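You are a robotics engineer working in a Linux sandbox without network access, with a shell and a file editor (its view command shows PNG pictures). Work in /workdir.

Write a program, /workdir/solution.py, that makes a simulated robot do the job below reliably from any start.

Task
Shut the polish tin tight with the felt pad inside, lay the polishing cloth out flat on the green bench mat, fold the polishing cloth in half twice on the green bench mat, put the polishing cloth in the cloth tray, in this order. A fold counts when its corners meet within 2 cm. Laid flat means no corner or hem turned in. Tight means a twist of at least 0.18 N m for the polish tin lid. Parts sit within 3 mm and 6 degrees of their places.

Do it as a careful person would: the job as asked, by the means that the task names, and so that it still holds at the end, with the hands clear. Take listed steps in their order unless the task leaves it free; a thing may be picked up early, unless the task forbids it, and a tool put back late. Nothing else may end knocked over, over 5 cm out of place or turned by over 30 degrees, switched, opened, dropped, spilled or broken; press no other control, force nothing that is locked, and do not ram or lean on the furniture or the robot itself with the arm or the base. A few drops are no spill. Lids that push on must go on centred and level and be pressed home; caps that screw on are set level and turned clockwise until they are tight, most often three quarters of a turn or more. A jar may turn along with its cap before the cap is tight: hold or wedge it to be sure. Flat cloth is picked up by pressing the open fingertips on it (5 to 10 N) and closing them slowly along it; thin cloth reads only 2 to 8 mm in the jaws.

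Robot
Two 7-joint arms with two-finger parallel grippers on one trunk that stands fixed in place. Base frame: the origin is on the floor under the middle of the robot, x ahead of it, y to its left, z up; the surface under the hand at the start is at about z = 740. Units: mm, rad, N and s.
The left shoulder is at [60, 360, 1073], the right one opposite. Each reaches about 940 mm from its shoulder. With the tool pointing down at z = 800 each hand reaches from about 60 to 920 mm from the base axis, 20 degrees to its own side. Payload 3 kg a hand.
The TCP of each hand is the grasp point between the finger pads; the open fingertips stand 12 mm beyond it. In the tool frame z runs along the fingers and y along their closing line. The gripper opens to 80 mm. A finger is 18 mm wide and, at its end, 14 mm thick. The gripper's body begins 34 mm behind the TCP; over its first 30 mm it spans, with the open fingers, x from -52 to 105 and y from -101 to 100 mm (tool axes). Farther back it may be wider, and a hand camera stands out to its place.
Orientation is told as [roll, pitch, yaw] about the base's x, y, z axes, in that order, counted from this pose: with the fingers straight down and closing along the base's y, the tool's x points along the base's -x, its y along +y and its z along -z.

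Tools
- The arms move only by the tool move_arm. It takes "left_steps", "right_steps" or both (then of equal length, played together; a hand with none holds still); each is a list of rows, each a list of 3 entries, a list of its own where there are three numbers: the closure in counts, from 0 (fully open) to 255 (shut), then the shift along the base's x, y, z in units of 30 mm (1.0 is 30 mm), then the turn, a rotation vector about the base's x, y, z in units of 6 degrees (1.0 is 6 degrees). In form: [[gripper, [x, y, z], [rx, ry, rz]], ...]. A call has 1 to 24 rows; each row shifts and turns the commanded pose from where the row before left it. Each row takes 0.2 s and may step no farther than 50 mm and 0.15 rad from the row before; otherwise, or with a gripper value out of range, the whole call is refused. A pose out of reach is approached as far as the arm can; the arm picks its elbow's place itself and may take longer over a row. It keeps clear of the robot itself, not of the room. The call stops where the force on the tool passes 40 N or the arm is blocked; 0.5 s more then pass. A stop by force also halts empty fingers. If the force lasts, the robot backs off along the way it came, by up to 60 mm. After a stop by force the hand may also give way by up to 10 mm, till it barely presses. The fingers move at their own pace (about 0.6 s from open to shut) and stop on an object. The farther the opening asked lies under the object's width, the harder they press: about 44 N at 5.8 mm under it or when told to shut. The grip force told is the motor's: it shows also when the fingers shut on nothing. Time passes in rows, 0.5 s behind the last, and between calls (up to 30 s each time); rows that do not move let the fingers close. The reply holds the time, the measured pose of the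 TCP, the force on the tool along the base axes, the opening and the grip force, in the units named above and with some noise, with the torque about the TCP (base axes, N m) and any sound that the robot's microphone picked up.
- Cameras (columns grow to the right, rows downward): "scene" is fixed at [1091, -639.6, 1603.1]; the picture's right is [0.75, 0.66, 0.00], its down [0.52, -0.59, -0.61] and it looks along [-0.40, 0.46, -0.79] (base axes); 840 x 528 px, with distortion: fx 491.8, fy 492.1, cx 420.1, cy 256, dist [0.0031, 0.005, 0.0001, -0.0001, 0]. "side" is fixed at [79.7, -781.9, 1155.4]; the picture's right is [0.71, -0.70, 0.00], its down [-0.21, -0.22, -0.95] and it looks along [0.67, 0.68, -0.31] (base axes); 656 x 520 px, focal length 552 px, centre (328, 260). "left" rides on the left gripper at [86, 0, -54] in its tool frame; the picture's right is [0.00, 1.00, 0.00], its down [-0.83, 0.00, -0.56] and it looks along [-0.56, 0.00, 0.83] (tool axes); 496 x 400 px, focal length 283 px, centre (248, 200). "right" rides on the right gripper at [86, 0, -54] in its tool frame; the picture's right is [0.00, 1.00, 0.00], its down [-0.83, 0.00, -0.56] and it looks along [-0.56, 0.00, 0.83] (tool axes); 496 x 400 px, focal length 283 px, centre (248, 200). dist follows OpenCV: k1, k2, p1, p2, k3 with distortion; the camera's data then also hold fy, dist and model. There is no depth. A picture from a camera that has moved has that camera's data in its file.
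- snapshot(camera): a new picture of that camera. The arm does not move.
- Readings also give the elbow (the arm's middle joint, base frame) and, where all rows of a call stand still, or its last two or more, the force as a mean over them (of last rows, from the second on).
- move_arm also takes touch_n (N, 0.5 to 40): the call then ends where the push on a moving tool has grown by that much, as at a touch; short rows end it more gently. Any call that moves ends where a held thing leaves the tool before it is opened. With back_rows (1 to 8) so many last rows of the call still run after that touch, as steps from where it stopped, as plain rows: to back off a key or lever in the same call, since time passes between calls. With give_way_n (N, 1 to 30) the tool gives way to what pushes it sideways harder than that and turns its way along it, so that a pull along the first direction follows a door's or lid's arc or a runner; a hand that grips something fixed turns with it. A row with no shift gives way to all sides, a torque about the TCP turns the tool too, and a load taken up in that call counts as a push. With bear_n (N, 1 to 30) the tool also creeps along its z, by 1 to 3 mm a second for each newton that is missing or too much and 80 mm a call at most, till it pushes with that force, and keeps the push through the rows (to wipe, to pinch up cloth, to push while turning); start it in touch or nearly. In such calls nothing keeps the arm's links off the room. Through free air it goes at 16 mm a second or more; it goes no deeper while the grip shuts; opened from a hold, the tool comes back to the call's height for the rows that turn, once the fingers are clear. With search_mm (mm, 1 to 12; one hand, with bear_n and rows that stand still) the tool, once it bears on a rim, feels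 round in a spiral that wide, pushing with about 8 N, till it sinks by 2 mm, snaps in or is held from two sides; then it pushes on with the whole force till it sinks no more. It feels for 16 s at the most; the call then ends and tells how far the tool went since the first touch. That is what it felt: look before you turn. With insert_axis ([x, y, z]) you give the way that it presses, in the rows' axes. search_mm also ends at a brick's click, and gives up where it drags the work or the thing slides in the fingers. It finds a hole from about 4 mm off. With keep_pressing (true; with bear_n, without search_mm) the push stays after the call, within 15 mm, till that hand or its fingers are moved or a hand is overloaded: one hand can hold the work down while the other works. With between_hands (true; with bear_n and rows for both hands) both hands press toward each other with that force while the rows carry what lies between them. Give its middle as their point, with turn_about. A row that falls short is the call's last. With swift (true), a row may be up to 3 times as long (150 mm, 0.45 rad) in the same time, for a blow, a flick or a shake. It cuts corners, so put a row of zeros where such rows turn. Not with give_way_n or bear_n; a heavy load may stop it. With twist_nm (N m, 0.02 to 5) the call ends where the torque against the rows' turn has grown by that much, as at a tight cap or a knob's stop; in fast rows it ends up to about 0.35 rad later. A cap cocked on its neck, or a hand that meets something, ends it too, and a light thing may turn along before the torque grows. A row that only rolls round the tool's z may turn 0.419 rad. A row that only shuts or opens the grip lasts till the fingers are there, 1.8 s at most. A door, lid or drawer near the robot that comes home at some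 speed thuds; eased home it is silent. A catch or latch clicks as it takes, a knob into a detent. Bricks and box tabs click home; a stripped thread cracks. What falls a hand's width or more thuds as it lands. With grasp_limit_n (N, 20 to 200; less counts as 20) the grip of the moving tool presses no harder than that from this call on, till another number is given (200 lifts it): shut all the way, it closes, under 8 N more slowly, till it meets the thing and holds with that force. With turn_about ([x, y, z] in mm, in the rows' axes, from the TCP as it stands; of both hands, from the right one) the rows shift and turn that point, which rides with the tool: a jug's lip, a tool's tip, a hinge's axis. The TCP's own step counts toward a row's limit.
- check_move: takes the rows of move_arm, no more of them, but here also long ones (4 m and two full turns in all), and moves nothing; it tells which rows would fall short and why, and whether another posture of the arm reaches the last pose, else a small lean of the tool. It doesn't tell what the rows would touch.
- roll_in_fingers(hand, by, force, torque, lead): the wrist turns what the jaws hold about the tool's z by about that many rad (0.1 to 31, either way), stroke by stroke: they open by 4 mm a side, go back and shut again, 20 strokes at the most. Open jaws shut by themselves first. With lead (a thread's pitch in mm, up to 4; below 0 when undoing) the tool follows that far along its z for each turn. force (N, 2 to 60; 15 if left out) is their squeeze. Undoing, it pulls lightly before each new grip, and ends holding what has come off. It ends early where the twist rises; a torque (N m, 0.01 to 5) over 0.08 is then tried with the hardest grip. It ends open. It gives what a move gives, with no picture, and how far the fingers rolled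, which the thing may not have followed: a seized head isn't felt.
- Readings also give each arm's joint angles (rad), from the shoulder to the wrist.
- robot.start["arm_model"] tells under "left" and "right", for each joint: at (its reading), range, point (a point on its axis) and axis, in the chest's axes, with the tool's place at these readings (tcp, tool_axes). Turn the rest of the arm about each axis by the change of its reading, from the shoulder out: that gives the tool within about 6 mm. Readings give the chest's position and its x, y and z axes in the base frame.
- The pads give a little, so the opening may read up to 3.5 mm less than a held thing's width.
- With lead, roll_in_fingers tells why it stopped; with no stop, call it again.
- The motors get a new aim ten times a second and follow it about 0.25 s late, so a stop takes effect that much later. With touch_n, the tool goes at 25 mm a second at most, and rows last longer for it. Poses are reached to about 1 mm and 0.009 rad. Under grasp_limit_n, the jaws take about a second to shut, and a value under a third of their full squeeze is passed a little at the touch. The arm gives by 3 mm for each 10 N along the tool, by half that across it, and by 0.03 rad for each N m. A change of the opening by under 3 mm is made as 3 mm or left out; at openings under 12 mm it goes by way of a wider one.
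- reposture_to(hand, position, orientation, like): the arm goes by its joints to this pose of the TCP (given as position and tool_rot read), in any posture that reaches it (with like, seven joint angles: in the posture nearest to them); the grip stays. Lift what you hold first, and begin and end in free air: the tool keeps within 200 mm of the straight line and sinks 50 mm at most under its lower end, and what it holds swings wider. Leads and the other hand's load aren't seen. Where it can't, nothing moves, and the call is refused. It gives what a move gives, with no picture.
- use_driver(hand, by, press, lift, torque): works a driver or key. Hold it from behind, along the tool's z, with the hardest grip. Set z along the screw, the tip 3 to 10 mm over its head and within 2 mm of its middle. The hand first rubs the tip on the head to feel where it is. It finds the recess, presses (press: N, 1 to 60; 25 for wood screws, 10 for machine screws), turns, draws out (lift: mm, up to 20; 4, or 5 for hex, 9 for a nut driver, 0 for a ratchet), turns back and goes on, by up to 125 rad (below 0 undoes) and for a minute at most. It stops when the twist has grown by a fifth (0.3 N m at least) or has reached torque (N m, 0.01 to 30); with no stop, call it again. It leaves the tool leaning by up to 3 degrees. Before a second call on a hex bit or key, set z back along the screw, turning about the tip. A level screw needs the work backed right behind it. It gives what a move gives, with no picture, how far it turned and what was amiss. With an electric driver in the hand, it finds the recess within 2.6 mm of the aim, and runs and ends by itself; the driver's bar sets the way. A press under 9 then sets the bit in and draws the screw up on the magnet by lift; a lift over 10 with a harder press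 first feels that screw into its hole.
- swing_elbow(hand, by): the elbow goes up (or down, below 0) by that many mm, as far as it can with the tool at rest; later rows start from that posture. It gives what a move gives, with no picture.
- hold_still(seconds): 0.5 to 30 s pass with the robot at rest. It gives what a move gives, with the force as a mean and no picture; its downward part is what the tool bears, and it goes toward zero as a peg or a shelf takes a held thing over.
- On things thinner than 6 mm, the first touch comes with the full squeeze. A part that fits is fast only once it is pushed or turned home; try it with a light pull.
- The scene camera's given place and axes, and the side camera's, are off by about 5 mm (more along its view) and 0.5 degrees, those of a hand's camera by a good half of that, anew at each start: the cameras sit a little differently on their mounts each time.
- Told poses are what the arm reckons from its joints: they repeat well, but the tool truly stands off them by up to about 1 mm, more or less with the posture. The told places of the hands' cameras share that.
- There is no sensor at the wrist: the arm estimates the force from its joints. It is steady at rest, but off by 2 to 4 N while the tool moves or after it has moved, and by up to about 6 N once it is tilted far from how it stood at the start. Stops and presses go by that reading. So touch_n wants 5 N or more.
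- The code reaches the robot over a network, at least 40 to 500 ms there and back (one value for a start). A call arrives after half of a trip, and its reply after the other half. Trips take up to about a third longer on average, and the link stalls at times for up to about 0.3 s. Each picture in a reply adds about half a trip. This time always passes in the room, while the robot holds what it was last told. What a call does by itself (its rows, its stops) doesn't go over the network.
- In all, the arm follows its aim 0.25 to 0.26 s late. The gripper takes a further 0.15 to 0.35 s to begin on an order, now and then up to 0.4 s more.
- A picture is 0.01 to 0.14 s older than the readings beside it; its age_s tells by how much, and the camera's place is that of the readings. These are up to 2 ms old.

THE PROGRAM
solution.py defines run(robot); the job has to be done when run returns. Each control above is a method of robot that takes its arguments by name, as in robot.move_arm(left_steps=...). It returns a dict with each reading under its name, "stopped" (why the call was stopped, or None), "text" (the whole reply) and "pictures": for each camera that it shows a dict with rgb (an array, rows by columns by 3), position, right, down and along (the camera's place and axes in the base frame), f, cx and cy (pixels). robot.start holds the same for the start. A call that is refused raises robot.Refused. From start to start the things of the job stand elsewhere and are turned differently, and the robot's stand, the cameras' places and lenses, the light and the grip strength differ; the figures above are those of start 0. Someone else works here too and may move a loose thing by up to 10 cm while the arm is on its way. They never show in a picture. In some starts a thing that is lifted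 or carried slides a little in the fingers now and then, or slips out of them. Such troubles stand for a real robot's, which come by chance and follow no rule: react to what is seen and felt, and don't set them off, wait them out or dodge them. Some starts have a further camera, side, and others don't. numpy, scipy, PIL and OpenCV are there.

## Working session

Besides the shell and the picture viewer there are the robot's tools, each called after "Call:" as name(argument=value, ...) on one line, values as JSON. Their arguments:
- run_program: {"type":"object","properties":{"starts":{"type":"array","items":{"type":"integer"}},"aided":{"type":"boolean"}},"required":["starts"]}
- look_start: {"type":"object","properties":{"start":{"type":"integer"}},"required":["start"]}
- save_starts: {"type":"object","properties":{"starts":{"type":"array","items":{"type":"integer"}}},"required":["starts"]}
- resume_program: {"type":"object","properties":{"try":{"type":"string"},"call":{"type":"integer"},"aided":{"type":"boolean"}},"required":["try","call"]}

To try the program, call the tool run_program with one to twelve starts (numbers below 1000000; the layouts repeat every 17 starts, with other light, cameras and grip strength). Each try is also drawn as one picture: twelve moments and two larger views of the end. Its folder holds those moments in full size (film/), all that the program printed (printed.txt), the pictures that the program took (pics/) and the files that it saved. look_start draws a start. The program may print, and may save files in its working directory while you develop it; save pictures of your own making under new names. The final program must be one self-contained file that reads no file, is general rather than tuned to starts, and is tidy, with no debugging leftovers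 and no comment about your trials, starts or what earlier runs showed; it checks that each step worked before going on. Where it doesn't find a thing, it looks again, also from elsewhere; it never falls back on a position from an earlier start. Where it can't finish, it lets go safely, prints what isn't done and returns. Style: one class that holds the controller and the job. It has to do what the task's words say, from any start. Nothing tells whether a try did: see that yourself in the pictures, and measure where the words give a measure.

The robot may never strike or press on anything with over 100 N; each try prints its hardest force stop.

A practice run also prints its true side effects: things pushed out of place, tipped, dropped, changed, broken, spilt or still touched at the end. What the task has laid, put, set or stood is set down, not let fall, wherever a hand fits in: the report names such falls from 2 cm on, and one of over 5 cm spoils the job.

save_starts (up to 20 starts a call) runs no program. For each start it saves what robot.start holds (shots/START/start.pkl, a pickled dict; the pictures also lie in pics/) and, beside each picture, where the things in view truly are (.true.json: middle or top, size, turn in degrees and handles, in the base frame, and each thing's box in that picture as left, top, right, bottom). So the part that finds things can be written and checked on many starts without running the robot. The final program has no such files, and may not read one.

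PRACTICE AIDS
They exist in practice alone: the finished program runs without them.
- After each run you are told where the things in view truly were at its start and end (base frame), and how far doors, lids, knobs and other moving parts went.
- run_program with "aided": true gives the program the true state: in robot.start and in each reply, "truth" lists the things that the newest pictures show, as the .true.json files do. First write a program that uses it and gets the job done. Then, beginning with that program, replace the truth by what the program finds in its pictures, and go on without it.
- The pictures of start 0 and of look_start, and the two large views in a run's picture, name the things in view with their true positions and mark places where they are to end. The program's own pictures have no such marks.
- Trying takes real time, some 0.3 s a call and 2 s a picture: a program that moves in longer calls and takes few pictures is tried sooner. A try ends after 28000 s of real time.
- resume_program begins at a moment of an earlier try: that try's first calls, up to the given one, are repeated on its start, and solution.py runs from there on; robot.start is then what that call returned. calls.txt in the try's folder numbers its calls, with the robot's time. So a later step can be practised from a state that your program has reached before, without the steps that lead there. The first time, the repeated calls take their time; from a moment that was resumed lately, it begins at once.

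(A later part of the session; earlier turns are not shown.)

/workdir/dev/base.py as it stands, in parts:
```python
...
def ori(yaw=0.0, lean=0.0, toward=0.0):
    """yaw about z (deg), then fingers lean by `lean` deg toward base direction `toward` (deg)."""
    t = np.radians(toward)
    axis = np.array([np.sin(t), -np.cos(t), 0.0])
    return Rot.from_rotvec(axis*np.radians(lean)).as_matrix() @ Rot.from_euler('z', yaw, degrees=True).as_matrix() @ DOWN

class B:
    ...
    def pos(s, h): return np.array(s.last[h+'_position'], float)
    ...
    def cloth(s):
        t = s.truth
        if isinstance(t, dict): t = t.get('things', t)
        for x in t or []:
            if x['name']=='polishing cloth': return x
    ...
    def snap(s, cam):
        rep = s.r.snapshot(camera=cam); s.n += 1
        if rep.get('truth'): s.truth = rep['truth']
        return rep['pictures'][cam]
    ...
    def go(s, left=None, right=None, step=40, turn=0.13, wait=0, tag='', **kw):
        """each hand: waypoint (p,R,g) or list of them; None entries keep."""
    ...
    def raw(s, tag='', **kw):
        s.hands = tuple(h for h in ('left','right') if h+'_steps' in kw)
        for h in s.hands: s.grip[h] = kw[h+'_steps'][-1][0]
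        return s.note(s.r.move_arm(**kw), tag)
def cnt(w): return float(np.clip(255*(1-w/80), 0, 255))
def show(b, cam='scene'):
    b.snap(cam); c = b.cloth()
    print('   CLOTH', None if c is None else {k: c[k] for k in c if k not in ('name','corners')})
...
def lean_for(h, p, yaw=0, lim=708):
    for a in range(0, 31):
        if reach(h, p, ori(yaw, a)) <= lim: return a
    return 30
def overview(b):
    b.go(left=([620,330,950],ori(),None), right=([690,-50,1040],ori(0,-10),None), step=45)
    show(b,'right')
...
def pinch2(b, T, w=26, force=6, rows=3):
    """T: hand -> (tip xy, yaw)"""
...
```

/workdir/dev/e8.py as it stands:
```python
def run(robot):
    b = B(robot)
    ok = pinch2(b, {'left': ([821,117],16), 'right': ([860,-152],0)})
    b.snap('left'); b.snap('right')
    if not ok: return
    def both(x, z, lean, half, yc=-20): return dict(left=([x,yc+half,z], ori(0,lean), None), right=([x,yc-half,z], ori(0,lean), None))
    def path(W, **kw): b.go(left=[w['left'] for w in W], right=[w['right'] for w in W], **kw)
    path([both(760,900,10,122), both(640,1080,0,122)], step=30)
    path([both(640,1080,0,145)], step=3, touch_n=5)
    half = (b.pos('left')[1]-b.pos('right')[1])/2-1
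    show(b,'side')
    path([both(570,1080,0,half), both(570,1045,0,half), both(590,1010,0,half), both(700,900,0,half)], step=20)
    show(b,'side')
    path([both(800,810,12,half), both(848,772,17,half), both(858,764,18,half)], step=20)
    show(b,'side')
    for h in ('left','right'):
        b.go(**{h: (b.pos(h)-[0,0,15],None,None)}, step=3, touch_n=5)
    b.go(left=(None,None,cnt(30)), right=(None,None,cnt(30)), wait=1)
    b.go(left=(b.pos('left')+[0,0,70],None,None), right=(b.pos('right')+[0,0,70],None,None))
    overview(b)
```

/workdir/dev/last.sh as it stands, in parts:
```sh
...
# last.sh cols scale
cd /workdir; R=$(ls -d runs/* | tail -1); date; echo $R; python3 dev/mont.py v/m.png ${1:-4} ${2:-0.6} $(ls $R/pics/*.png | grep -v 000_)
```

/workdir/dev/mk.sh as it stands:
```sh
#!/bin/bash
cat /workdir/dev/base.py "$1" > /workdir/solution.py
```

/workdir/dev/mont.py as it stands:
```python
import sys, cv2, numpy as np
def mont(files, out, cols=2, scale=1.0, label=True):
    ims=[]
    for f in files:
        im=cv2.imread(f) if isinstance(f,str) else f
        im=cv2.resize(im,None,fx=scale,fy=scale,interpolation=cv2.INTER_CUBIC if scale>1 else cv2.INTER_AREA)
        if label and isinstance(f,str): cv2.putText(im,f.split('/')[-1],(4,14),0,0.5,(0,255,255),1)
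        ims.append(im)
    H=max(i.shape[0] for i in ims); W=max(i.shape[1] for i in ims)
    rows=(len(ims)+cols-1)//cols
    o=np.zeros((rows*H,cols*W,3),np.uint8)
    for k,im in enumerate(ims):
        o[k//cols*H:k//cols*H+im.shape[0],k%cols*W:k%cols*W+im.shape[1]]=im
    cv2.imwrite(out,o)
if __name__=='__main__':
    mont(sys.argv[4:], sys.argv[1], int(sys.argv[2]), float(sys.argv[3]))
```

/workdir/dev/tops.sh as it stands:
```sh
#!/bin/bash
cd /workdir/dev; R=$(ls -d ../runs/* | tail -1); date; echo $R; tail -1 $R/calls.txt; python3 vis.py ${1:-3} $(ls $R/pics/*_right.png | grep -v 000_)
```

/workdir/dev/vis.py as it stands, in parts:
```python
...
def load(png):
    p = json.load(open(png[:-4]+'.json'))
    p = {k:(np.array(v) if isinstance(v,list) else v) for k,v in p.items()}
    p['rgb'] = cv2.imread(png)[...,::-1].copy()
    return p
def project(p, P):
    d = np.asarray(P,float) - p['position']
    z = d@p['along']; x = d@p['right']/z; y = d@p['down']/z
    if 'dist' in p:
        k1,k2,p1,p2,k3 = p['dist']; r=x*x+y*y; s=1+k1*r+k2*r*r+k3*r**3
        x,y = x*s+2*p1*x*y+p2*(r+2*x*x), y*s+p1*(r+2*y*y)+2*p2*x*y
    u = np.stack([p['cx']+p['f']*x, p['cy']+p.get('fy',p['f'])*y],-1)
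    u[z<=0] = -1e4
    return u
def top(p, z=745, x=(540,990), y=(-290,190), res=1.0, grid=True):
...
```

Call:
resume_program(try="runs/008_start0", call=38, aided=true)

```text
start 0: the program ran to its end; ended at 99 s after 8 calls; force stops 0; side effects: none; picture: runs/009_start0/film.png
truly, at the start (base frame, mm): polish tin middle [675.0, 250.0, 760.0], turned -78.0 degrees; felt pad middle [795.0, 379.0, 746.0], turned -65.0 degrees; polish tin lid middle [816.0, 239.0, 746.0], turned -101.0 degrees; polishing cloth middle [765.0, -29.0, 759.0], its own corners [[660.0, 30.0, 745.0], [696.0, -147.0, 745.0], [853.0, -97.0, 745.0], [822.0, 87.0, 745.0]], 33% lying open; green bench mat top [765.0, -50.0, 744.0], turned -90.0 degrees; cloth tray top [765.0, -415.0, 744.0], turned -90.0 degrees; cloth tray middle [765.0, -415.0, 755.0], turned -90.0 degrees
truly, at the end (base frame, mm): polish tin middle [675.0, 250.0, 760.0], turned -78.0 degrees; felt pad middle [795.0, 379.0, 746.0], turned -65.0 degrees; polish tin lid middle [816.0, 239.0, 746.0], turned -101.0 degrees; polishing cloth middle [708.0, -8.0, 751.0], its own corners [[566.0, 118.0, 745.0], [557.0, -150.0, 746.0], [869.0, -171.0, 748.0], [827.0, 141.0, 745.0]], 76% lying open; green bench mat top [765.0, -50.0, 744.0], turned -90.0 degrees; cloth tray top [765.0, -415.0, 744.0], turned -90.0 degrees; cloth tray middle [765.0, -415.0, 755.0], turned -90.0 degrees
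[1] over t=80.5 real=6 stop=None
     l p=[820.1, 117.9, 767.6] r=[-0.021, -0.07, 0.276] F=[-0.2, -1.2, 0.2] M=[0.19, -0.08, 0.03] w=25.9 ff=0.0
     r p=[857.2, -151.1, 767.8] r=[0.002, -0.241, -0.002] F=[-0.6, 0.6, 1.1] M=[-0.03, 0.08, -0.07] w=25.9 ff=0.2
[2] touch t=82.2 real=11 stop=stopped in row 5 (left hand): the force on the tool changed by as much
     l p=[820.3, 118.1, 759.1] r=[-0.02, -0.07, 0.276] F=[-0.3, 0.4, 2.2] M=[0.05, -0.13, 0.09] w=25.9 ff=0.0
[3] pinch t=89.3 real=32 stop=None
     l p=[820.8, 119.3, 758.5] r=[-0.016, -0.071, 0.278] F=[0.2, 0.5, 5.4] M=[0.04, -0.08, 0.07] w=0.0 ff=16.6
[4] touch t=90.9 real=37 stop=stopped in row 5 (right hand): the force on the tool changed by as muc
     r p=[857.0, -150.8, 761.0] r=[0.0, -0.241, -0.002] F=[0.7, -0.3, 1.7] M=[-0.04, 0.21, 0.08] w=25.9 ff=0.0
[5] pinch t=98.0 real=62 stop=None
     r p=[858.7, -151.7, 760.4] r=[-0.003, -0.246, -0.004] F=[-1.1, 0.4, 5.7] M=[-0.32, 0.08, -0.05] w=0.0 ff=21.6
[6] lift t=99.0 real=65 stop=None
     l p=[820.6, 118.7, 778.3] r=[-0.017, -0.07, 0.278] F=[0.2, -1.2, 0.1] M=[0.15, 0.07, -0.03] w=0.0 ff=16.8
     r p=[857.3, -151.5, 775.5] r=[-0.002, -0.243, -0.003] F=[-0.5, 0.3, -0.2] M=[0.01, 0.06, -0.02] w=0.0 ff=20.6
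```

```bash
cd /workdir/dev; cat > mix.py <<'EOF'
import sys, glob, os
from vis import *
from mont import mont
R = sorted(glob.glob('/workdir/runs/*'))[-1] if len(sys.argv)<3 else sys.argv[2]
ims=[]
for f in sorted(glob.glob(R+'/pics/*.png')):
    n=os.path.basename(f)
    if n.startswith('000_'): continue
    p=load(f)
    if n.endswith(('right.png','left.png')) and p['position'][2]>950: im=top(p)
    else:
        im=cv2.imread(f); s=480/im.shape[1]; im=cv2.resize(im,None,fx=s,fy=s,interpolation=cv2.INTER_AREA)
    cv2.putText(im,n,(200,30),0,0.5,(0,255,255),1); ims.append(im)
mont(ims,'/workdir/v/m.png',int(sys.argv[1]))
print(R); print(open(R+'/calls.txt').read().split('\n')[-2])
EOF
python3 mix.py 3; head -20 $(ls -d /workdir/runs/* | tail -1)/printed.txt
```

```text
/workdir/runs/009_start0
46 99.3 s snapshot
[1] over t=80.5 real=6 stop=None
     l p=[820.1, 117.9, 767.6] r=[-0.021, -0.07, 0.276] F=[-0.2, -1.2, 0.2] M=[0.19, -0.08, 0.03] w=25.9 ff=0.0
     r p=[857.2, -151.1, 767.8] r=[0.002, -0.241, -0.002] F=[-0.6, 0.6, 1.1] M=[-0.03, 0.08, -0.07] w=25.9 ff=0.2
[2] touch t=82.2 real=11 stop=stopped in row 5 (left hand): the force on the tool changed by as much
     l p=[820.3, 118.1, 759.1] r=[-0.02, -0.07, 0.276] F=[-0.3, 0.4, 2.2] M=[0.05, -0.13, 0.09] w=25.9 ff=0.0
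[3] pinch t=89.3 real=32 stop=None
     l p=[820.8, 119.3, 758.5] r=[-0.016, -0.071, 0.278] F=[0.2, 0.5, 5.4] M=[0.04, -0.08, 0.07] w=0.0 ff=16.6
[4] touch t=90.9 real=37 stop=stopped in row 5 (right hand): the force on the tool changed by as muc
     r p=[857.0, -150.8, 761.0] r=[0.0, -0.241, -0.002] F=[0.7, -0.3, 1.7] M=[-0.04, 0.21, 0.08] w=25.9 ff=0.0
[5] pinch t=98.0 real=62 stop=None
     r p=[858.7, -151.7, 760.4] r=[-0.003, -0.246, -0.004] F=[-1.1, 0.4, 5.7] M=[-0.32, 0.08, -0.05] w=0.0 ff=21.6
[6] lift t=99.0 real=65 stop=None
     l p=[820.6, 118.7, 778.3] r=[-0.017, -0.07, 0.278] F=[0.2, -1.2, 0.1] M=[0.15, 0.07, -0.03] w=0.0 ff=16.8
     r p=[857.3, -151.5, 775.5] r=[-0.002, -0.243, -0.003] F=[-0.5, 0.3, -0.2] M=[0.01, 0.06, -0.02] w=0.0 ff=20.6
```

View /workdir/v/m.png

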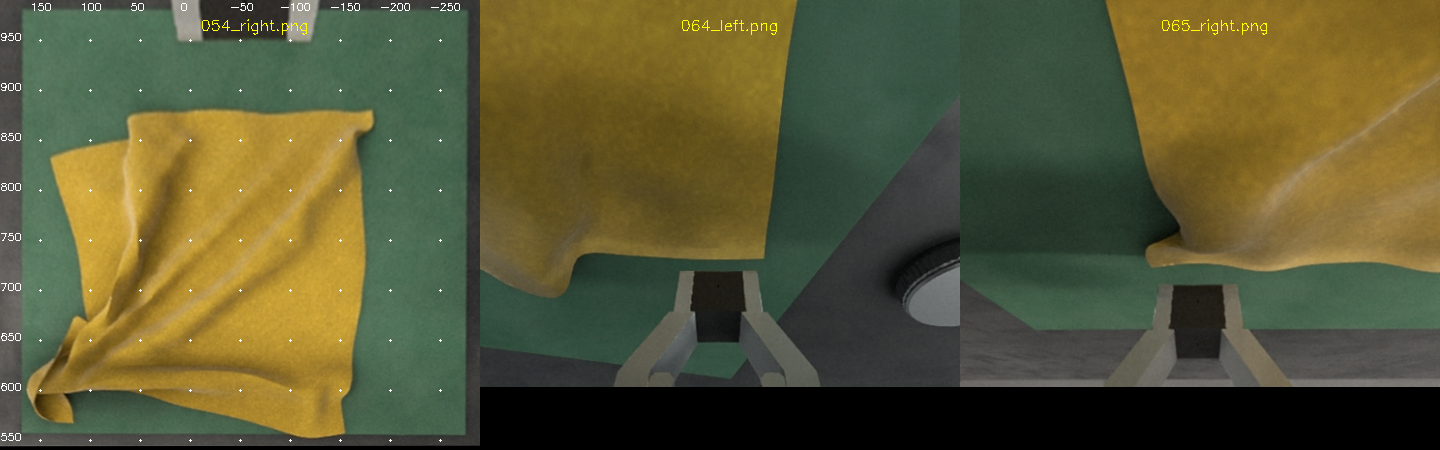

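```bash
cd /workdir/dev && python3 - <<'EOF'
s=open('e8.py').read()
s=s.replace("""    ok = pinch2(b, {'left': ([821,117],16), 'right': ([860,-152],0)})
""","""    ok = pinch2(b, {'left': ([823,111],16), 'right': ([862,-143],0)}, w=40, force=8, rows=4)
""")
open('e8.py','w').write(s)
EOF
./mk.sh e8.py
```

```text
(no output)
```

Call:
resume_program(try="runs/008_start0", call=38, aided=true)

```text
start 0: the program ran to its end; ended at 92 s after 8 calls; force stops 0; side effects: polish cloth is still touched; picture: runs/010_start0/film.png
truly, at the start (base frame, mm): polish tin middle [675.0, 250.0, 760.0], turned -78.0 degrees; felt pad middle [795.0, 379.0, 746.0], turned -65.0 degrees; polish tin lid middle [816.0, 239.0, 746.0], turned -101.0 degrees; polishing cloth middle [765.0, -29.0, 759.0], its own corners [[660.0, 30.0, 745.0], [696.0, -147.0, 745.0], [853.0, -97.0, 745.0], [822.0, 87.0, 745.0]], 33% lying open; green bench mat top [765.0, -50.0, 744.0], turned -90.0 degrees; cloth tray top [765.0, -415.0, 744.0], turned -90.0 degrees; cloth tray middle [765.0, -415.0, 755.0], turned -90.0 degrees
truly, at the end (base frame, mm): polish tin middle [675.0, 250.0, 760.0], turned -78.0 degrees; felt pad middle [795.0, 379.0, 746.0], turned -65.0 degrees; polish tin lid middle [816.0, 239.0, 746.0], turned -101.0 degrees; polishing cloth middle [710.0, -5.0, 751.0], its own corners [[566.0, 118.0, 745.0], [557.0, -150.0, 746.0], [874.0, -164.0, 745.0], [810.0, 125.0, 746.0]], 76% lying open; green bench mat top [765.0, -50.0, 744.0], turned -90.0 degrees; cloth tray top [765.0, -415.0, 744.0], turned -90.0 degrees; cloth tray middle [765.0, -415.0, 755.0], turned -90.0 degrees
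[1] over t=80.6 real=5 stop=None
     l p=[822.0, 111.1, 767.6] r=[-0.023, -0.085, 0.275] F=[0.5, -0.2, -0.1] M=[0.03, 0.04, 0.02] w=40.0 ff=0.1
     r p=[859.1, -142.0, 767.8] r=[0.007, -0.259, -0.002] F=[-0.3, 1.3, 1.5] M=[-0.06, 0.22, -0.07] w=40.0 ff=0.1
[2] touch t=82.2 real=8 stop=stopped in row 5 (left hand): the force on the tool changed by as much
     l p=[822.2, 111.0, 759.2] r=[-0.021, -0.086, 0.276] F=[-0.6, 0.6, 1.9] M=[0.03, -0.14, 0.11] w=40.0 ff=0.3
[3] pinch t=85.7 real=20 stop=None
     l p=[824.0, 111.0, 758.8] r=[-0.026, -0.091, 0.279] F=[0.1, 0.3, 7.4] M=[-0.05, 0.08, 0.12] w=8.4 ff=41.3
[4] touch t=87.2 real=27 stop=stopped in row 5 (right hand): the force on the tool changed by as muc
     r p=[859.2, -142.1, 760.8] r=[0.005, -0.257, -0.002] F=[0.4, 1.7, 2.5] M=[-0.11, 0.19, 0.03] w=40.0 ff=0.1
[5] pinch t=90.0 real=40 stop=None
     r p=[861.7, -142.8, 760.2] r=[0.002, -0.265, -0.002] F=[-0.6, 1.5, 7.6] M=[-0.27, 0.05, -0.05] w=0.0 ff=33.6
[6] lift t=91.8 real=47 stop=None
     l p=[823.9, 112.1, 779.4] r=[-0.024, -0.089, 0.279] F=[0.1, -0.6, 0.1] M=[0.0, -0.12, -0.07] w=8.1 ff=39.9
     r p=[860.1, -142.7, 775.4] r=[0.002, -0.261, -0.002] F=[-0.1, 3.0, 0.9] M=[-0.28, 0.18, -0.16] w=0.0 ff=34.0
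```

```bash
cd /workdir/dev; python3 mix.py 4; head -15 $(ls -d /workdir/runs/* | tail -1)/printed.txt
```

```text
/workdir/runs/010_start0
46 92.0 s snapshot
[1] over t=80.6 real=5 stop=None
     l p=[822.0, 111.1, 767.6] r=[-0.023, -0.085, 0.275] F=[0.5, -0.2, -0.1] M=[0.03, 0.04, 0.02] w=40.0 ff=0.1
     r p=[859.1, -142.0, 767.8] r=[0.007, -0.259, -0.002] F=[-0.3, 1.3, 1.5] M=[-0.06, 0.22, -0.07] w=40.0 ff=0.1
[2] touch t=82.2 real=8 stop=stopped in row 5 (left hand): the force on the tool changed by as much
     l p=[822.2, 111.0, 759.2] r=[-0.021, -0.086, 0.276] F=[-0.6, 0.6, 1.9] M=[0.03, -0.14, 0.11] w=40.0 ff=0.3
[3] pinch t=85.7 real=20 stop=None
     l p=[824.0, 111.0, 758.8] r=[-0.026, -0.091, 0.279] F=[0.1, 0.3, 7.4] M=[-0.05, 0.08, 0.12] w=8.4 ff=41.3
[4] touch t=87.2 real=27 stop=stopped in row 5 (right hand): the force on the tool changed by as muc
     r p=[859.2, -142.1, 760.8] r=[0.005, -0.257, -0.002] F=[0.4, 1.7, 2.5] M=[-0.11, 0.19, 0.03] w=40.0 ff=0.1
[5] pinch t=90.0 real=40 stop=None
     r p=[861.7, -142.8, 760.2] r=[0.002, -0.265, -0.002] F=[-0.6, 1.5, 7.6] M=[-0.27, 0.05, -0.05] w=0.0 ff=33.6
[6] lift t=91.8 real=47 stop=None
     l p=[823.9, 112.1, 779.4] r=[-0.024, -0.089, 0.279] F=[0.1, -0.6, 0.1] M=[0.0, -0.12, -0.07] w=8.1 ff=39.9
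     r p=[860.1, -142.7, 775.4] r=[0.002, -0.261, -0.002] F=[-0.1, 3.0, 0.9] M=[-0.28, 0.18, -0.16] w=0.0 ff=34.0
```

View /workdir/v/m.png

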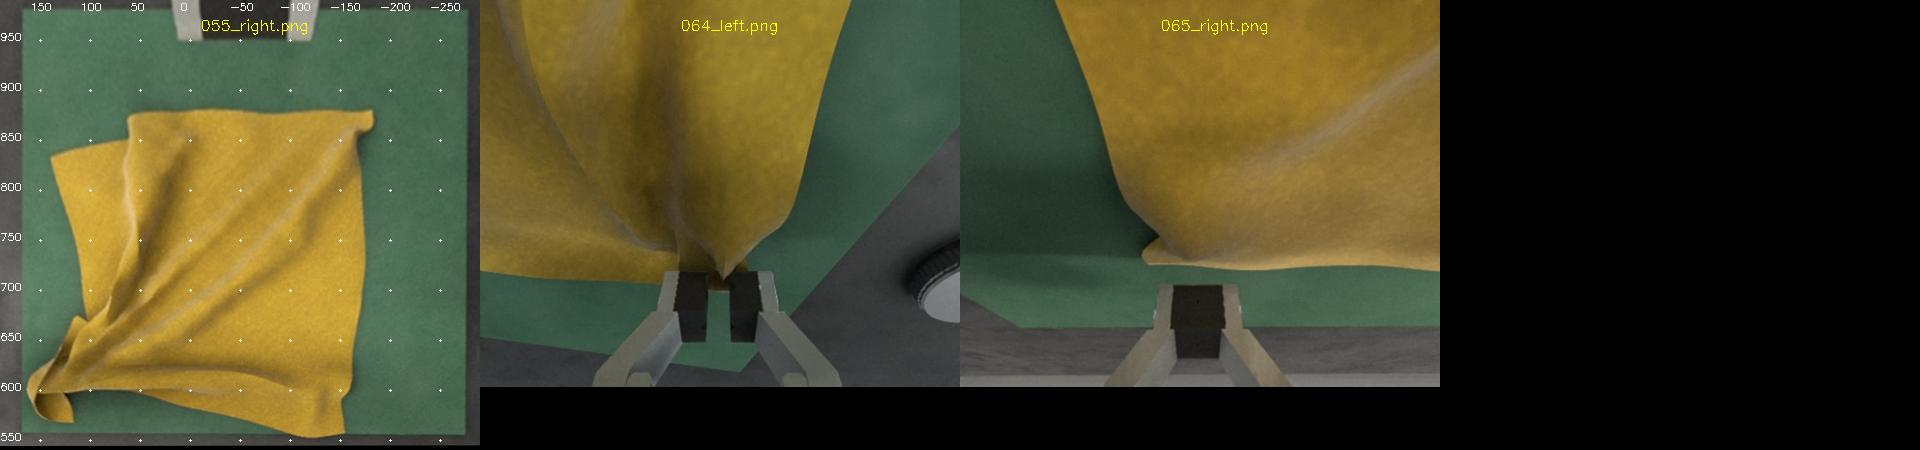

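```bash
cd /workdir/dev && cat >> base.py <<'EOF'
def drag2(b, h, p0, p1, force=4):
    R = ori(0, max(lean_for(h,[*p0,758]), lean_for(h,[*p1,758]))); off = -R[:2,2]*8
    b.go(**{h: [([*(p0+off),830],R,255), ([*(p0+off),767],R,255)]}, step=45)
    b.go(**{h: ([*(p0+off),748],R,255)}, step=3, touch_n=5, tag='touch')
    d = np.array([*(np.array(p1)-p0),0.]); n = int(np.ceil(np.linalg.norm(d)/6))
    b.raw(**{h+'_steps': [[255,Z,Z]]*2+[[255,(d/n/30).tolist(),Z]]*n}, bear_n=force, insert_axis=[0,0,-1], tag='drag')
    b.go(**{h: (b.pos(h)+[0,0,70],None,None)})
EOF
cat > e9.py <<'EOF'
def run(robot):
    b = B(robot)
    drag2(b,'left',[815,127],[858,142])
    overview(b)
    c = np.array(b.cloth()['own_corners'])
    D, C = c[3,:2], c[2,:2]
    e = (C-D)/np.linalg.norm(C-D)
    ok = pinch2(b, {'left': (D+[-12,0]+e*38,0), 'right': (C+[-10,0]-e*40,0)}, w=54, force=8, rows=5)
    b.snap('left'); b.snap('right')
    if not ok: return
    def both(x, z, lean, half, yc=-20): return dict(left=([x,yc+half,z], ori(0,lean), None), right=([x,yc-half,z], ori(0,lean), None))
    def path(W, **kw): b.go(left=[w['left'] for w in W], right=[w['right'] for w in W], **kw)
    path([both(760,900,10,112), both(640,1080,0,112)], step=30)
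    path([both(640,1080,0,145)], step=3, touch_n=5)
    half = (b.pos('left')[1]-b.pos('right')[1])/2-1
    show(b,'side')
    path([both(570,1080,0,half), both(570,1045,0,half), both(590,1010,0,half), both(700,900,0,half)], step=20)
    show(b,'side')
    path([both(800,810,12,half), both(848,772,17,half), both(858,764,18,half)], step=20)
    show(b,'side')
    for h in ('left','right'):
        b.go(**{h: (b.pos(h)-[0,0,15],None,None)}, step=3, touch_n=5)
    b.go(left=(None,None,cnt(54)), right=(None,None,cnt(54)), wait=1)
    b.go(left=(b.pos('left')+[0,0,70],None,None), right=(b.pos('right')+[0,0,70],None,None))
    overview(b)
EOF
./mk.sh e9.py
```

```text
(no output)
```

Call:
resume_program(try="runs/008_start0", call=38, aided=true)

```text
start 0: the program ran to its end; ended at 129 s after 27 calls; force stops 0; side effects: none; picture: runs/011_start0/film.png
truly, at the start (base frame, mm): polish tin middle [675.0, 250.0, 760.0], turned -78.0 degrees; felt pad middle [795.0, 379.0, 746.0], turned -65.0 degrees; polish tin lid middle [816.0, 239.0, 746.0], turned -101.0 degrees; polishing cloth middle [765.0, -29.0, 759.0], its own corners [[660.0, 30.0, 745.0], [696.0, -147.0, 745.0], [853.0, -97.0, 745.0], [822.0, 87.0, 745.0]], 33% lying open; green bench mat top [765.0, -50.0, 744.0], turned -90.0 degrees; cloth tray top [765.0, -415.0, 744.0], turned -90.0 degrees; cloth tray middle [765.0, -415.0, 755.0], turned -90.0 degrees
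truly, at the end (base frame, mm): polish tin middle [675.0, 250.0, 760.0], turned -78.0 degrees; felt pad middle [795.0, 379.0, 746.0], turned -65.0 degrees; polish tin lid middle [816.0, 239.0, 746.0], turned -101.0 degrees; polishing cloth middle [714.0, -17.0, 750.0], its own corners [[573.0, 154.0, 763.0], [558.0, -169.0, 745.0], [865.0, -172.0, 745.0], [867.0, 134.0, 745.0]], 84% lying open; green bench mat top [765.0, -50.0, 744.0], turned -90.0 degrees; cloth tray top [765.0, -415.0, 744.0], turned -90.0 degrees
005] F=[-0.3, 4.9, 0.8] M=[-0.12, 0.17, -0.01] w=2.9 ff=6.2
   CLOTH {'centre': [614.0, -13.0, 950.0], 'top_z': 1085.0, 'own_corners': [[613.0, 152.0, 788.0], [627.0, -170.0, 794.0], [641.0, -149.0, 1048.0], [645.0, 108.0, 1047.0]], 'lies_open': 0.18}
[18]  t=117.5 real=103 stop=None
     l p=[701.4, 101.7, 900.0] r=[0.005, -0.001, 0.0] F=[-0.9, -2.8, 0.6] M=[0.01, -0.27, 0.02] w=2.4 ff=43.8
     r p=[700.8, -142.1, 899.4] r=[0.002, 0.002, 0.001] F=[-1.1, 4.1, 0.5] M=[-0.13, -0.01, 0.06] w=2.9 ff=5.8
   CLOTH {'centre': [627.0, -13.0, 806.0], 'top_z': 905.0, 'own_corners': [[567.0, 156.0, 753.0], [559.0, -168.0, 747.0], [703.0, -148.0, 866.0], [707.0, 109.0, 867.0]], 'lies_open': 0.42}
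[20]  t=120.8 real=112 stop=None
     l p=[857.4, 101.7, 763.3] r=[0.0, -0.312, 0.004] F=[-0.3, -1.5, 0.3] M=[-0.01, 0.01, 0.11] w=2.4 ff=44.4
     r p=[858.7, -141.3, 763.8] r=[0.0, -0.314, 0.002] F=[-0.4, 0.7, 1.3] M=[-0.05, 0.09, 0.06] w=2.9 ff=5.9
   CLOTH {'centre': [714.0, -18.0, 750.0], 'top_z': 783.0, 'own_corners': [[573.0, 154.0, 763.0], [558.0, -169.0, 745.0], [867.0, -155.0, 745.0], [869.0, 116.0, 745.0]], 'lies_open': 0.82}
[22]  t=122.2 real=116 stop=stopped in row 4 (left hand): the force on the tool changed by as much
     l p=[858.6, 101.7, 760.8] r=[0.0, -0.312, 0.004] F=[0.1, -0.8, 2.7] M=[0.06, 0.12, 0.08] w=2.4 ff=43.8
[23]  t=123.5 real=118 stop=stopped in row 3 (right hand): the force on the tool changed by as muc
     r p=[858.2, -140.9, 761.0] r=[0.0, -0.314, 0.002] F=[0.6, -0.1, 3.2] M=[0.05, 0.27, -0.13] w=2.9 ff=6.1
[24]  t=125.3 real=121 stop=None
     l p=[858.1, 101.8, 760.9] r=[0.0, -0.311, 0.004] F=[0.0, -1.3, 0.3] M=[0.18, 0.05, 0.11] w=54.1 ff=0.1
     r p=[858.2, -141.0, 760.8] r=[0.0, -0.314, 0.002] F=[-0.4, 0.2, 3.4] M=[-0.02, 0.13, -0.06] w=53.5 ff=0.1
[25]  t=126.4 real=122 stop=None
     l p=[858.1, 101.9, 831.1] r=[0.0, -0.311, 0.004] F=[-1.3, -0.4, 0.2] M=[-0.03, -0.11, 0.11] w=54.1 ff=0.0
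     r p=[858.0, -141.9, 830.8] r=[0.0, -0.314, 0.002] F=[0.2, 1.7, 0.5] M=[-0.22, 0.01, -0.02] w=53.7 ff=0.0
[26]  t=128.9 real=123 stop=None
     l p=[619.5, 329.8, 949.6] r=[-0.002, 0.0, -0.003] F=[0.7, -1.7, 1.7] M=[0.15, -0.06, 0.05] w=54.1 ff=0.0
     r p=[690.6, -49.1, 1039.4] r=[0.002, 0.169, 0.002] F=[-1.2, 0.1, 0.4] M=[0.03, -0.02, 0.08] w=53.7 ff=0.0
   CLOTH {'centre': [714.0, -17.0, 750.0], 'top_z': 783.0, 'own_corners': [[573.0, 154.0, 763.0], [558.0, -169.0, 745.0], [865.0, -172.0, 745.0], [867.0, 134.0, 745.0]], 'lies_open': 0.84}
```

```bash
cd /workdir/dev; python3 mix.py 4; head -30 $(ls -d /workdir/runs/* | tail -1)/printed.txt
```

```text
/workdir/runs/011_start0
65 129.0 s snapshot
[1]  t=80.4 real=3 stop=None
     l p=[813.3, 128.0, 767.4] r=[0.004, -0.244, 0.0] F=[0.2, -0.1, 0.1] M=[-0.07, 0.03, 0.07] w=0.0 ff=33.6
[2] touch t=81.9 real=6 stop=stopped in row 5 (left hand): the force on the tool changed by as much
     l p=[813.4, 128.0, 760.0] r=[-0.002, -0.247, 0.0] F=[0.0, -0.3, 1.5] M=[0.02, -0.1, 0.14] w=0.0 ff=34.7
[3] drag t=84.5 real=14 stop=None
     l p=[855.8, 142.5, 759.8] r=[-0.004, -0.246, 0.0] F=[-4.3, -1.1, 5.1] M=[-0.05, 0.01, -0.01] w=0.0 ff=34.2
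[4]  t=85.6 real=17 stop=None
     l p=[856.1, 143.7, 828.7] r=[-0.002, -0.247, 0.0] F=[0.2, 0.1, -0.1] M=[0.0, -0.05, 0.1] w=0.0 ff=34.5
[5]  t=88.6 real=20 stop=None
     l p=[621.6, 328.6, 949.9] r=[-0.002, 0.002, -0.002] F=[-0.3, 0.1, 1.6] M=[-0.08, 0.02, 0.1] w=0.0 ff=34.2
     r p=[690.5, -49.7, 1040.4] r=[0.0, 0.173, 0.004] F=[-1.0, 0.2, 0.9] M=[0.02, -0.02, 0.07] w=0.0 ff=33.4
   CLOTH {'centre': [714.0, -4.0, 750.0], 'top_z': 777.0, 'own_corners': [[567.0, 116.0, 748.0], [557.0, -150.0, 746.0], [871.0, -173.0, 749.0], [866.0, 150.0, 745.0]], 'lies_open': 0.82}
[7] over t=92.3 real=25 stop=None
     l p=[850.0, 112.7, 767.0] r=[0.004, -0.283, -0.002] F=[-0.2, 0.0, 0.7] M=[0.02, -0.01, 0.04] w=54.1 ff=0.1
     r p=[856.3, -132.1, 766.9] r=[0.002, -0.277, -0.004] F=[-1.0, 2.1, 0.4] M=[-0.19, 0.02, -0.09] w=53.7 ff=0.1
[8] touch t=93.9 real=29 stop=stopped in row 5 (left hand): the force on the tool changed by as much
     l p=[850.8, 112.1, 760.1] r=[0.002, -0.281, -0.002] F=[-0.4, 0.4, 1.8] M=[-0.03, -0.05, 0.04] w=54.1 ff=0.1
[9] pinch t=97.5 real=40 stop=None
     l p=[852.8, 112.9, 760.1] r=[-0.002, -0.286, 0.0] F=[0.5, 0.1, 7.0] M=[0.09, -0.01, 0.05] w=2.4 ff=44.2
[10] touch t=99.1 real=45 stop=stopped in row 5 (right hand): the force on the tool changed by as muc
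     r p=[857.2, -132.0, 761.2] r=[0.0, -0.277, -0.004] F=[0.5, 0.0, 2.0] M=[0.02, 0.18, 0.03] w=53.7 ff=0.2
[11] pinch t=106.9 real=68 stop=None
     r p=[858.7, -132.7, 760.6] r=[-0.002, -0.282, -0.002] F=[-0.2, 1.2, 7.9] M=[-0.17, -0.03, -0.05] w=3.0 ff=6.9
[12] lift t=107.9 real=72 stop=None
     l p=[853.1, 112.5, 778.8] r=[-0.004, -0.286, 0.002] F=[-0.4, -1.9, -0.6] M=[-0.23, -0.14, 0.08] w=2.4 ff=44.0
     r p=[857.2, -132.0, 775.3] r=[0.0, -0.277, -0.002] F=[2.6, 3.1, -0.1] M=[-0.06, 0.32, -0.03] w=2.9 ff=6.1
[15]  t=111.5 real=85 stop=None
     l p=[639.9, 92.5, 1080.8] r=[0.0, -0.002, -0.005] F=[0.6, -2.1, 0.5] M=[0.15, 0.07, 0.11] w=2.4 ff=44.2
     r p=[640.9, -132.3, 1079.8] r=[0.001, -0.005, 0.003] F=[0.5, 2.5, 0.3] M=[-0.13, 0.21, 0.0] w=2.9 ff=5.2
[16]  t=113.3 real=90 stop=stopped in row 6 (left hand): the force on the tool changed by as much
```

View /workdir/v/m.png

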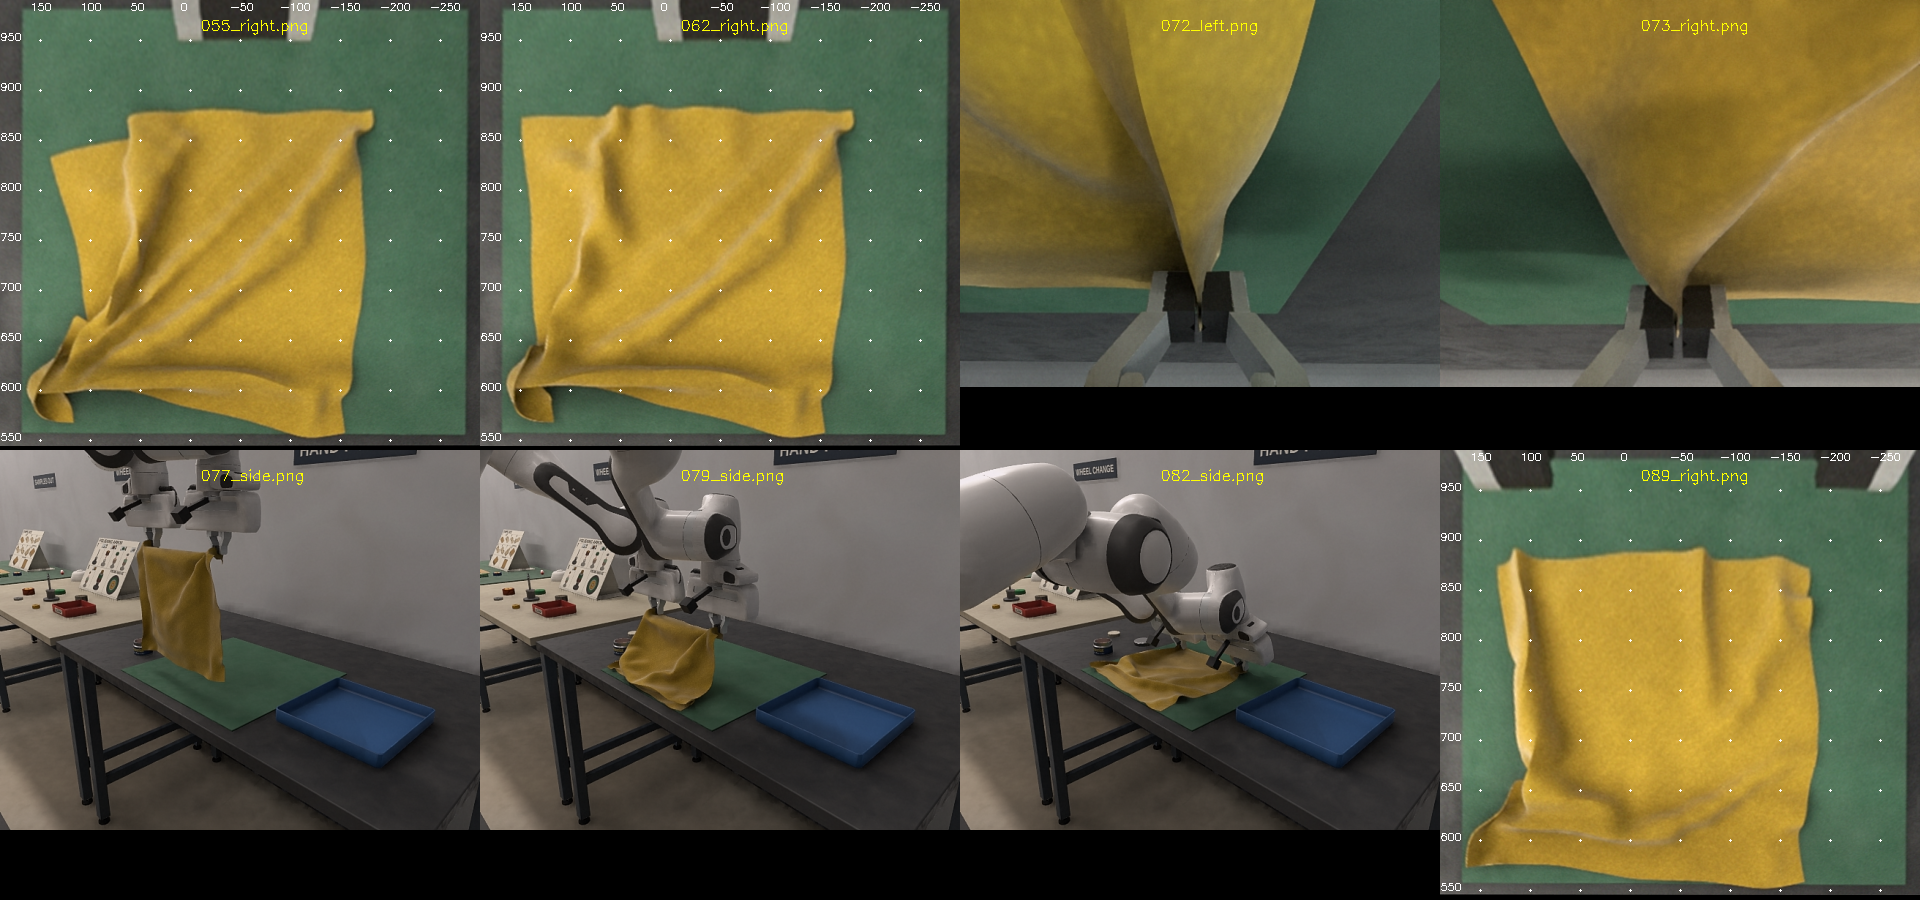

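```bash
cd /workdir/dev && cat > e10.py <<'EOF'
def run(robot):
    b = B(robot)
    ideal = np.array([[565,150],[565,-180],[895,-180],[895,150]],float); ctr = ideal.mean(0)
    for rnd in range(2):
        c = np.array(b.cloth()['own_corners'])[:,:2]
        for k in (2,3,0,1):
            if np.linalg.norm(c[k]-ideal[k])<4: continue
            h = 'left' if ideal[k][1]>0 else 'right'
            ins = np.sign(ctr-ideal[k])*[11,15]
            drag2(b,h,c[k]+ins,ideal[k]+ins)
        overview(b)
EOF
./mk.sh e10.py
```

```text
(no output)
```

Call:
resume_program(try="runs/011_start0", call=65, aided=true)

```text
start 0: the program ran to its end; ended at 190 s after 36 calls; force stops 0; side effects: none; picture: runs/012_start0/film.png
truly, at the start (base frame, mm): polish tin middle [675.0, 250.0, 760.0], turned -78.0 degrees; felt pad middle [795.0, 379.0, 746.0], turned -65.0 degrees; polish tin lid middle [816.0, 239.0, 746.0], turned -101.0 degrees; polishing cloth middle [765.0, -29.0, 759.0], its own corners [[660.0, 30.0, 745.0], [696.0, -147.0, 745.0], [853.0, -97.0, 745.0], [822.0, 87.0, 745.0]], 33% lying open; green bench mat top [765.0, -50.0, 744.0], turned -90.0 degrees; cloth tray top [765.0, -415.0, 744.0], turned -90.0 degrees; cloth tray middle [765.0, -415.0, 755.0], turned -90.0 degrees
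truly, at the end (base frame, mm): polish tin middle [675.0, 250.0, 760.0], turned -78.0 degrees; felt pad middle [795.0, 379.0, 746.0], turned -65.0 degrees; polish tin lid middle [816.0, 239.0, 746.0], turned -101.0 degrees; polishing cloth middle [727.0, -14.0, 747.0], its own corners [[567.0, 158.0, 748.0], [563.0, -179.0, 747.0], [891.0, -179.0, 747.0], [890.0, 152.0, 745.0]], 96% lying open; green bench mat top [765.0, -50.0, 744.0], turned -90.0 degrees; cloth tray top [765.0, -415.0, 744.0], turned -90.0 degrees

[22]  t=166.9 real=39 stop=None
     r p=[880.9, -165.1, 829.8] r=[-0.003, -0.384, 0.002] F=[0.9, 1.1, 1.1] M=[-0.17, 0.31, -0.1] w=0.0 ff=31.8
[23]  t=170.3 real=41 stop=None
     l p=[872.7, 138.7, 766.4] r=[0.0, -0.455, -0.002] F=[-1.5, 0.1, 0.0] M=[-0.04, -0.24, 0.02] w=0.0 ff=33.8
[24] touch t=171.8 real=43 stop=stopped in row 5 (left hand): the force on the tool changed by as much
     l p=[872.4, 138.7, 761.2] r=[0.0, -0.455, -0.002] F=[-0.9, 0.0, 1.7] M=[-0.05, -0.06, 0.08] w=0.0 ff=34.1
[25] drag t=173.2 real=46 stop=None
     l p=[880.2, 135.4, 760.7] r=[0.0, -0.455, 0.0] F=[-3.6, 0.8, 4.1] M=[0.02, -0.02, 0.06] w=0.0 ff=33.9
[26]  t=174.2 real=47 stop=None
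     l p=[880.5, 135.5, 828.6] r=[0.002, -0.455, -0.002] F=[-0.6, -0.2, -0.9] M=[0.0, -0.1, 0.04] w=0.0 ff=33.7
[27]  t=176.6 real=48 stop=None
     l p=[580.3, 146.5, 767.4] r=[-0.002, 0.002, -0.002] F=[-0.4, -1.9, 1.7] M=[0.17, -0.13, 0.15] w=0.0 ff=34.1
[28] touch t=178.3 real=50 stop=stopped in row 5 (left hand): the force on the tool changed by as much
     l p=[581.1, 147.0, 758.5] r=[-0.002, 0.002, -0.002] F=[-0.7, -0.4, 1.8] M=[0.06, -0.16, 0.02] w=0.0 ff=33.9
[29] drag t=179.9 real=52 stop=None
     l p=[576.2, 135.7, 758.4] r=[0.0, -0.002, 0.0] F=[1.2, 1.7, 3.4] M=[0.07, 0.01, 0.04] w=0.0 ff=33.6
[30]  t=181.0 real=54 stop=None
     l p=[576.0, 135.1, 827.3] r=[-0.002, 0.0, 0.0] F=[0.6, -0.2, 0.5] M=[-0.09, 0.04, 0.06] w=0.0 ff=33.6
[31]  t=183.4 real=55 stop=None
     r p=[569.9, -163.2, 767.4] r=[0.0, -0.002, 0.0] F=[0.7, 1.5, 1.8] M=[0.01, 0.25, 0.0] w=0.0 ff=31.4
[32] touch t=185.0 real=57 stop=stopped in row 5 (right hand): the force on the tool changed by as muc
     r p=[570.2, -161.7, 758.7] r=[0.0, -0.003, 0.0] F=[-0.6, 1.7, 2.9] M=[-0.06, 0.08, 0.07] w=0.0 ff=31.0
[33] drag t=186.4 real=59 stop=None
     r p=[575.7, -164.5, 758.6] r=[0.0, -0.002, 0.002] F=[-2.7, 1.1, 3.6] M=[0.04, 0.0, -0.02] w=0.0 ff=31.3
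[34]  t=187.6 real=60 stop=None
     r p=[576.5, -165.1, 827.8] r=[0.0, -0.003, 0.0] F=[-0.1, 0.2, 1.0] M=[0.05, 0.1, 0.07] w=0.0 ff=31.4
[35]  t=189.4 real=61 stop=None
     l p=[620.0, 329.9, 950.8] r=[-0.004, 0.0, 0.0] F=[-0.8, -1.6, 0.8] M=[0.09, -0.13, 0.03] w=0.0 ff=34.2
     r p=[689.4, -49.7, 1040.9] r=[-0.004, 0.176, 0.0] F=[-1.2, -0.8, 0.4] M=[0.14, -0.19, 0.0] w=0.0 ff=31.4
   CLOTH {'centre': [727.0, -14.0, 747.0], 'top_z': 771.0, 'own_corners': [[567.0, 158.0, 748.0], [563.0, -179.0, 747.0], [891.0, -179.0, 747.0], [890.0, 152.0, 745.0]], 'lies_open': 0.96}
```

```bash
cd /workdir/dev; python3 mix.py 4; grep CLOTH $(ls -d /workdir/runs/* | tail -1)/printed.txt
```

```text
/workdir/runs/012_start0
101 189.4 s snapshot
   CLOTH {'centre': [725.0, -14.0, 747.0], 'top_z': 774.0, 'own_corners': [[570.0, 162.0, 751.0], [559.0, -177.0, 747.0], [889.0, -175.0, 745.0], [887.0, 153.0, 746.0]], 'lies_open': 0.94}
   CLOTH {'centre': [727.0, -14.0, 747.0], 'top_z': 771.0, 'own_corners': [[567.0, 158.0, 748.0], [563.0, -179.0, 747.0], [891.0, -179.0, 747.0], [890.0, 152.0, 745.0]], 'lies_open': 0.96}
```

View /workdir/v/m.png

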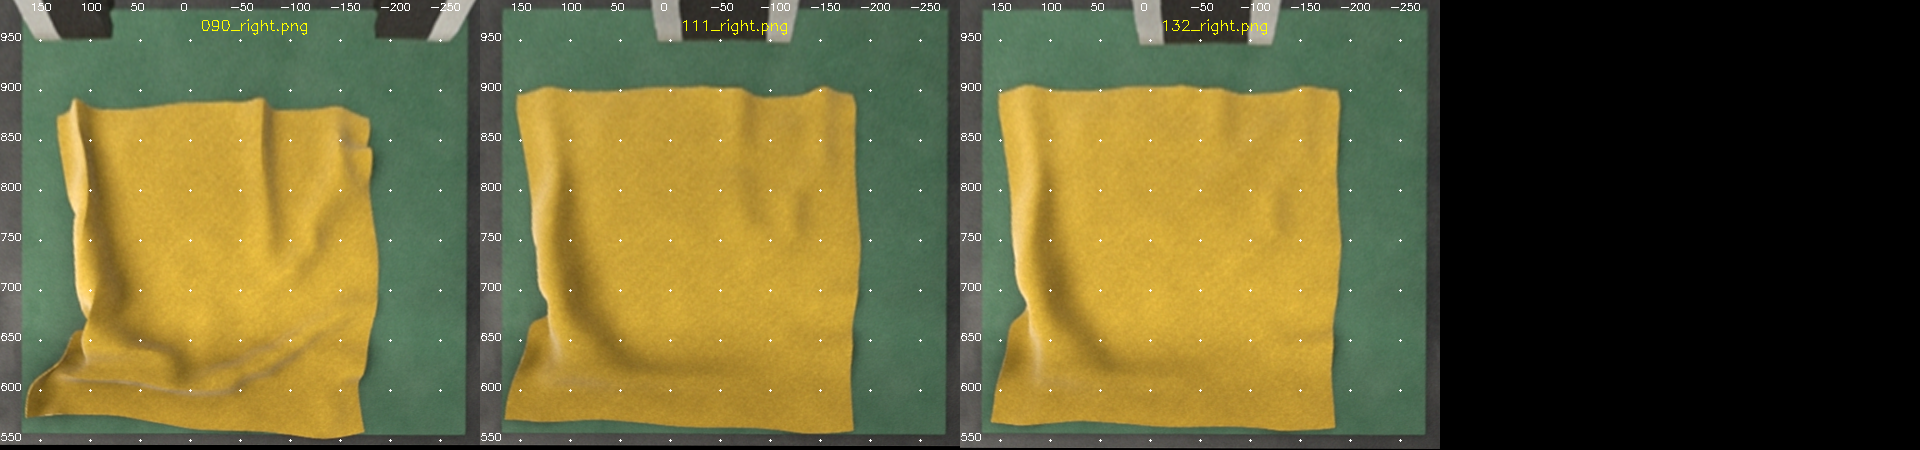

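```bash
cd /workdir/dev && cat > e11.py <<'EOF'
def run(robot):
    b = B(robot)
    drag2(b,'left',[685,112],[690,150])
    drag2(b,'left',[780,122],[780,147])
    drag2(b,'right',[879,-164],[885,-169])
    drag2(b,'left',[879,137],[885,146])
    drag2(b,'left',[578,143],[571,143])
    overview(b)
EOF
./mk.sh e11.py
```

```text
(no output)
```

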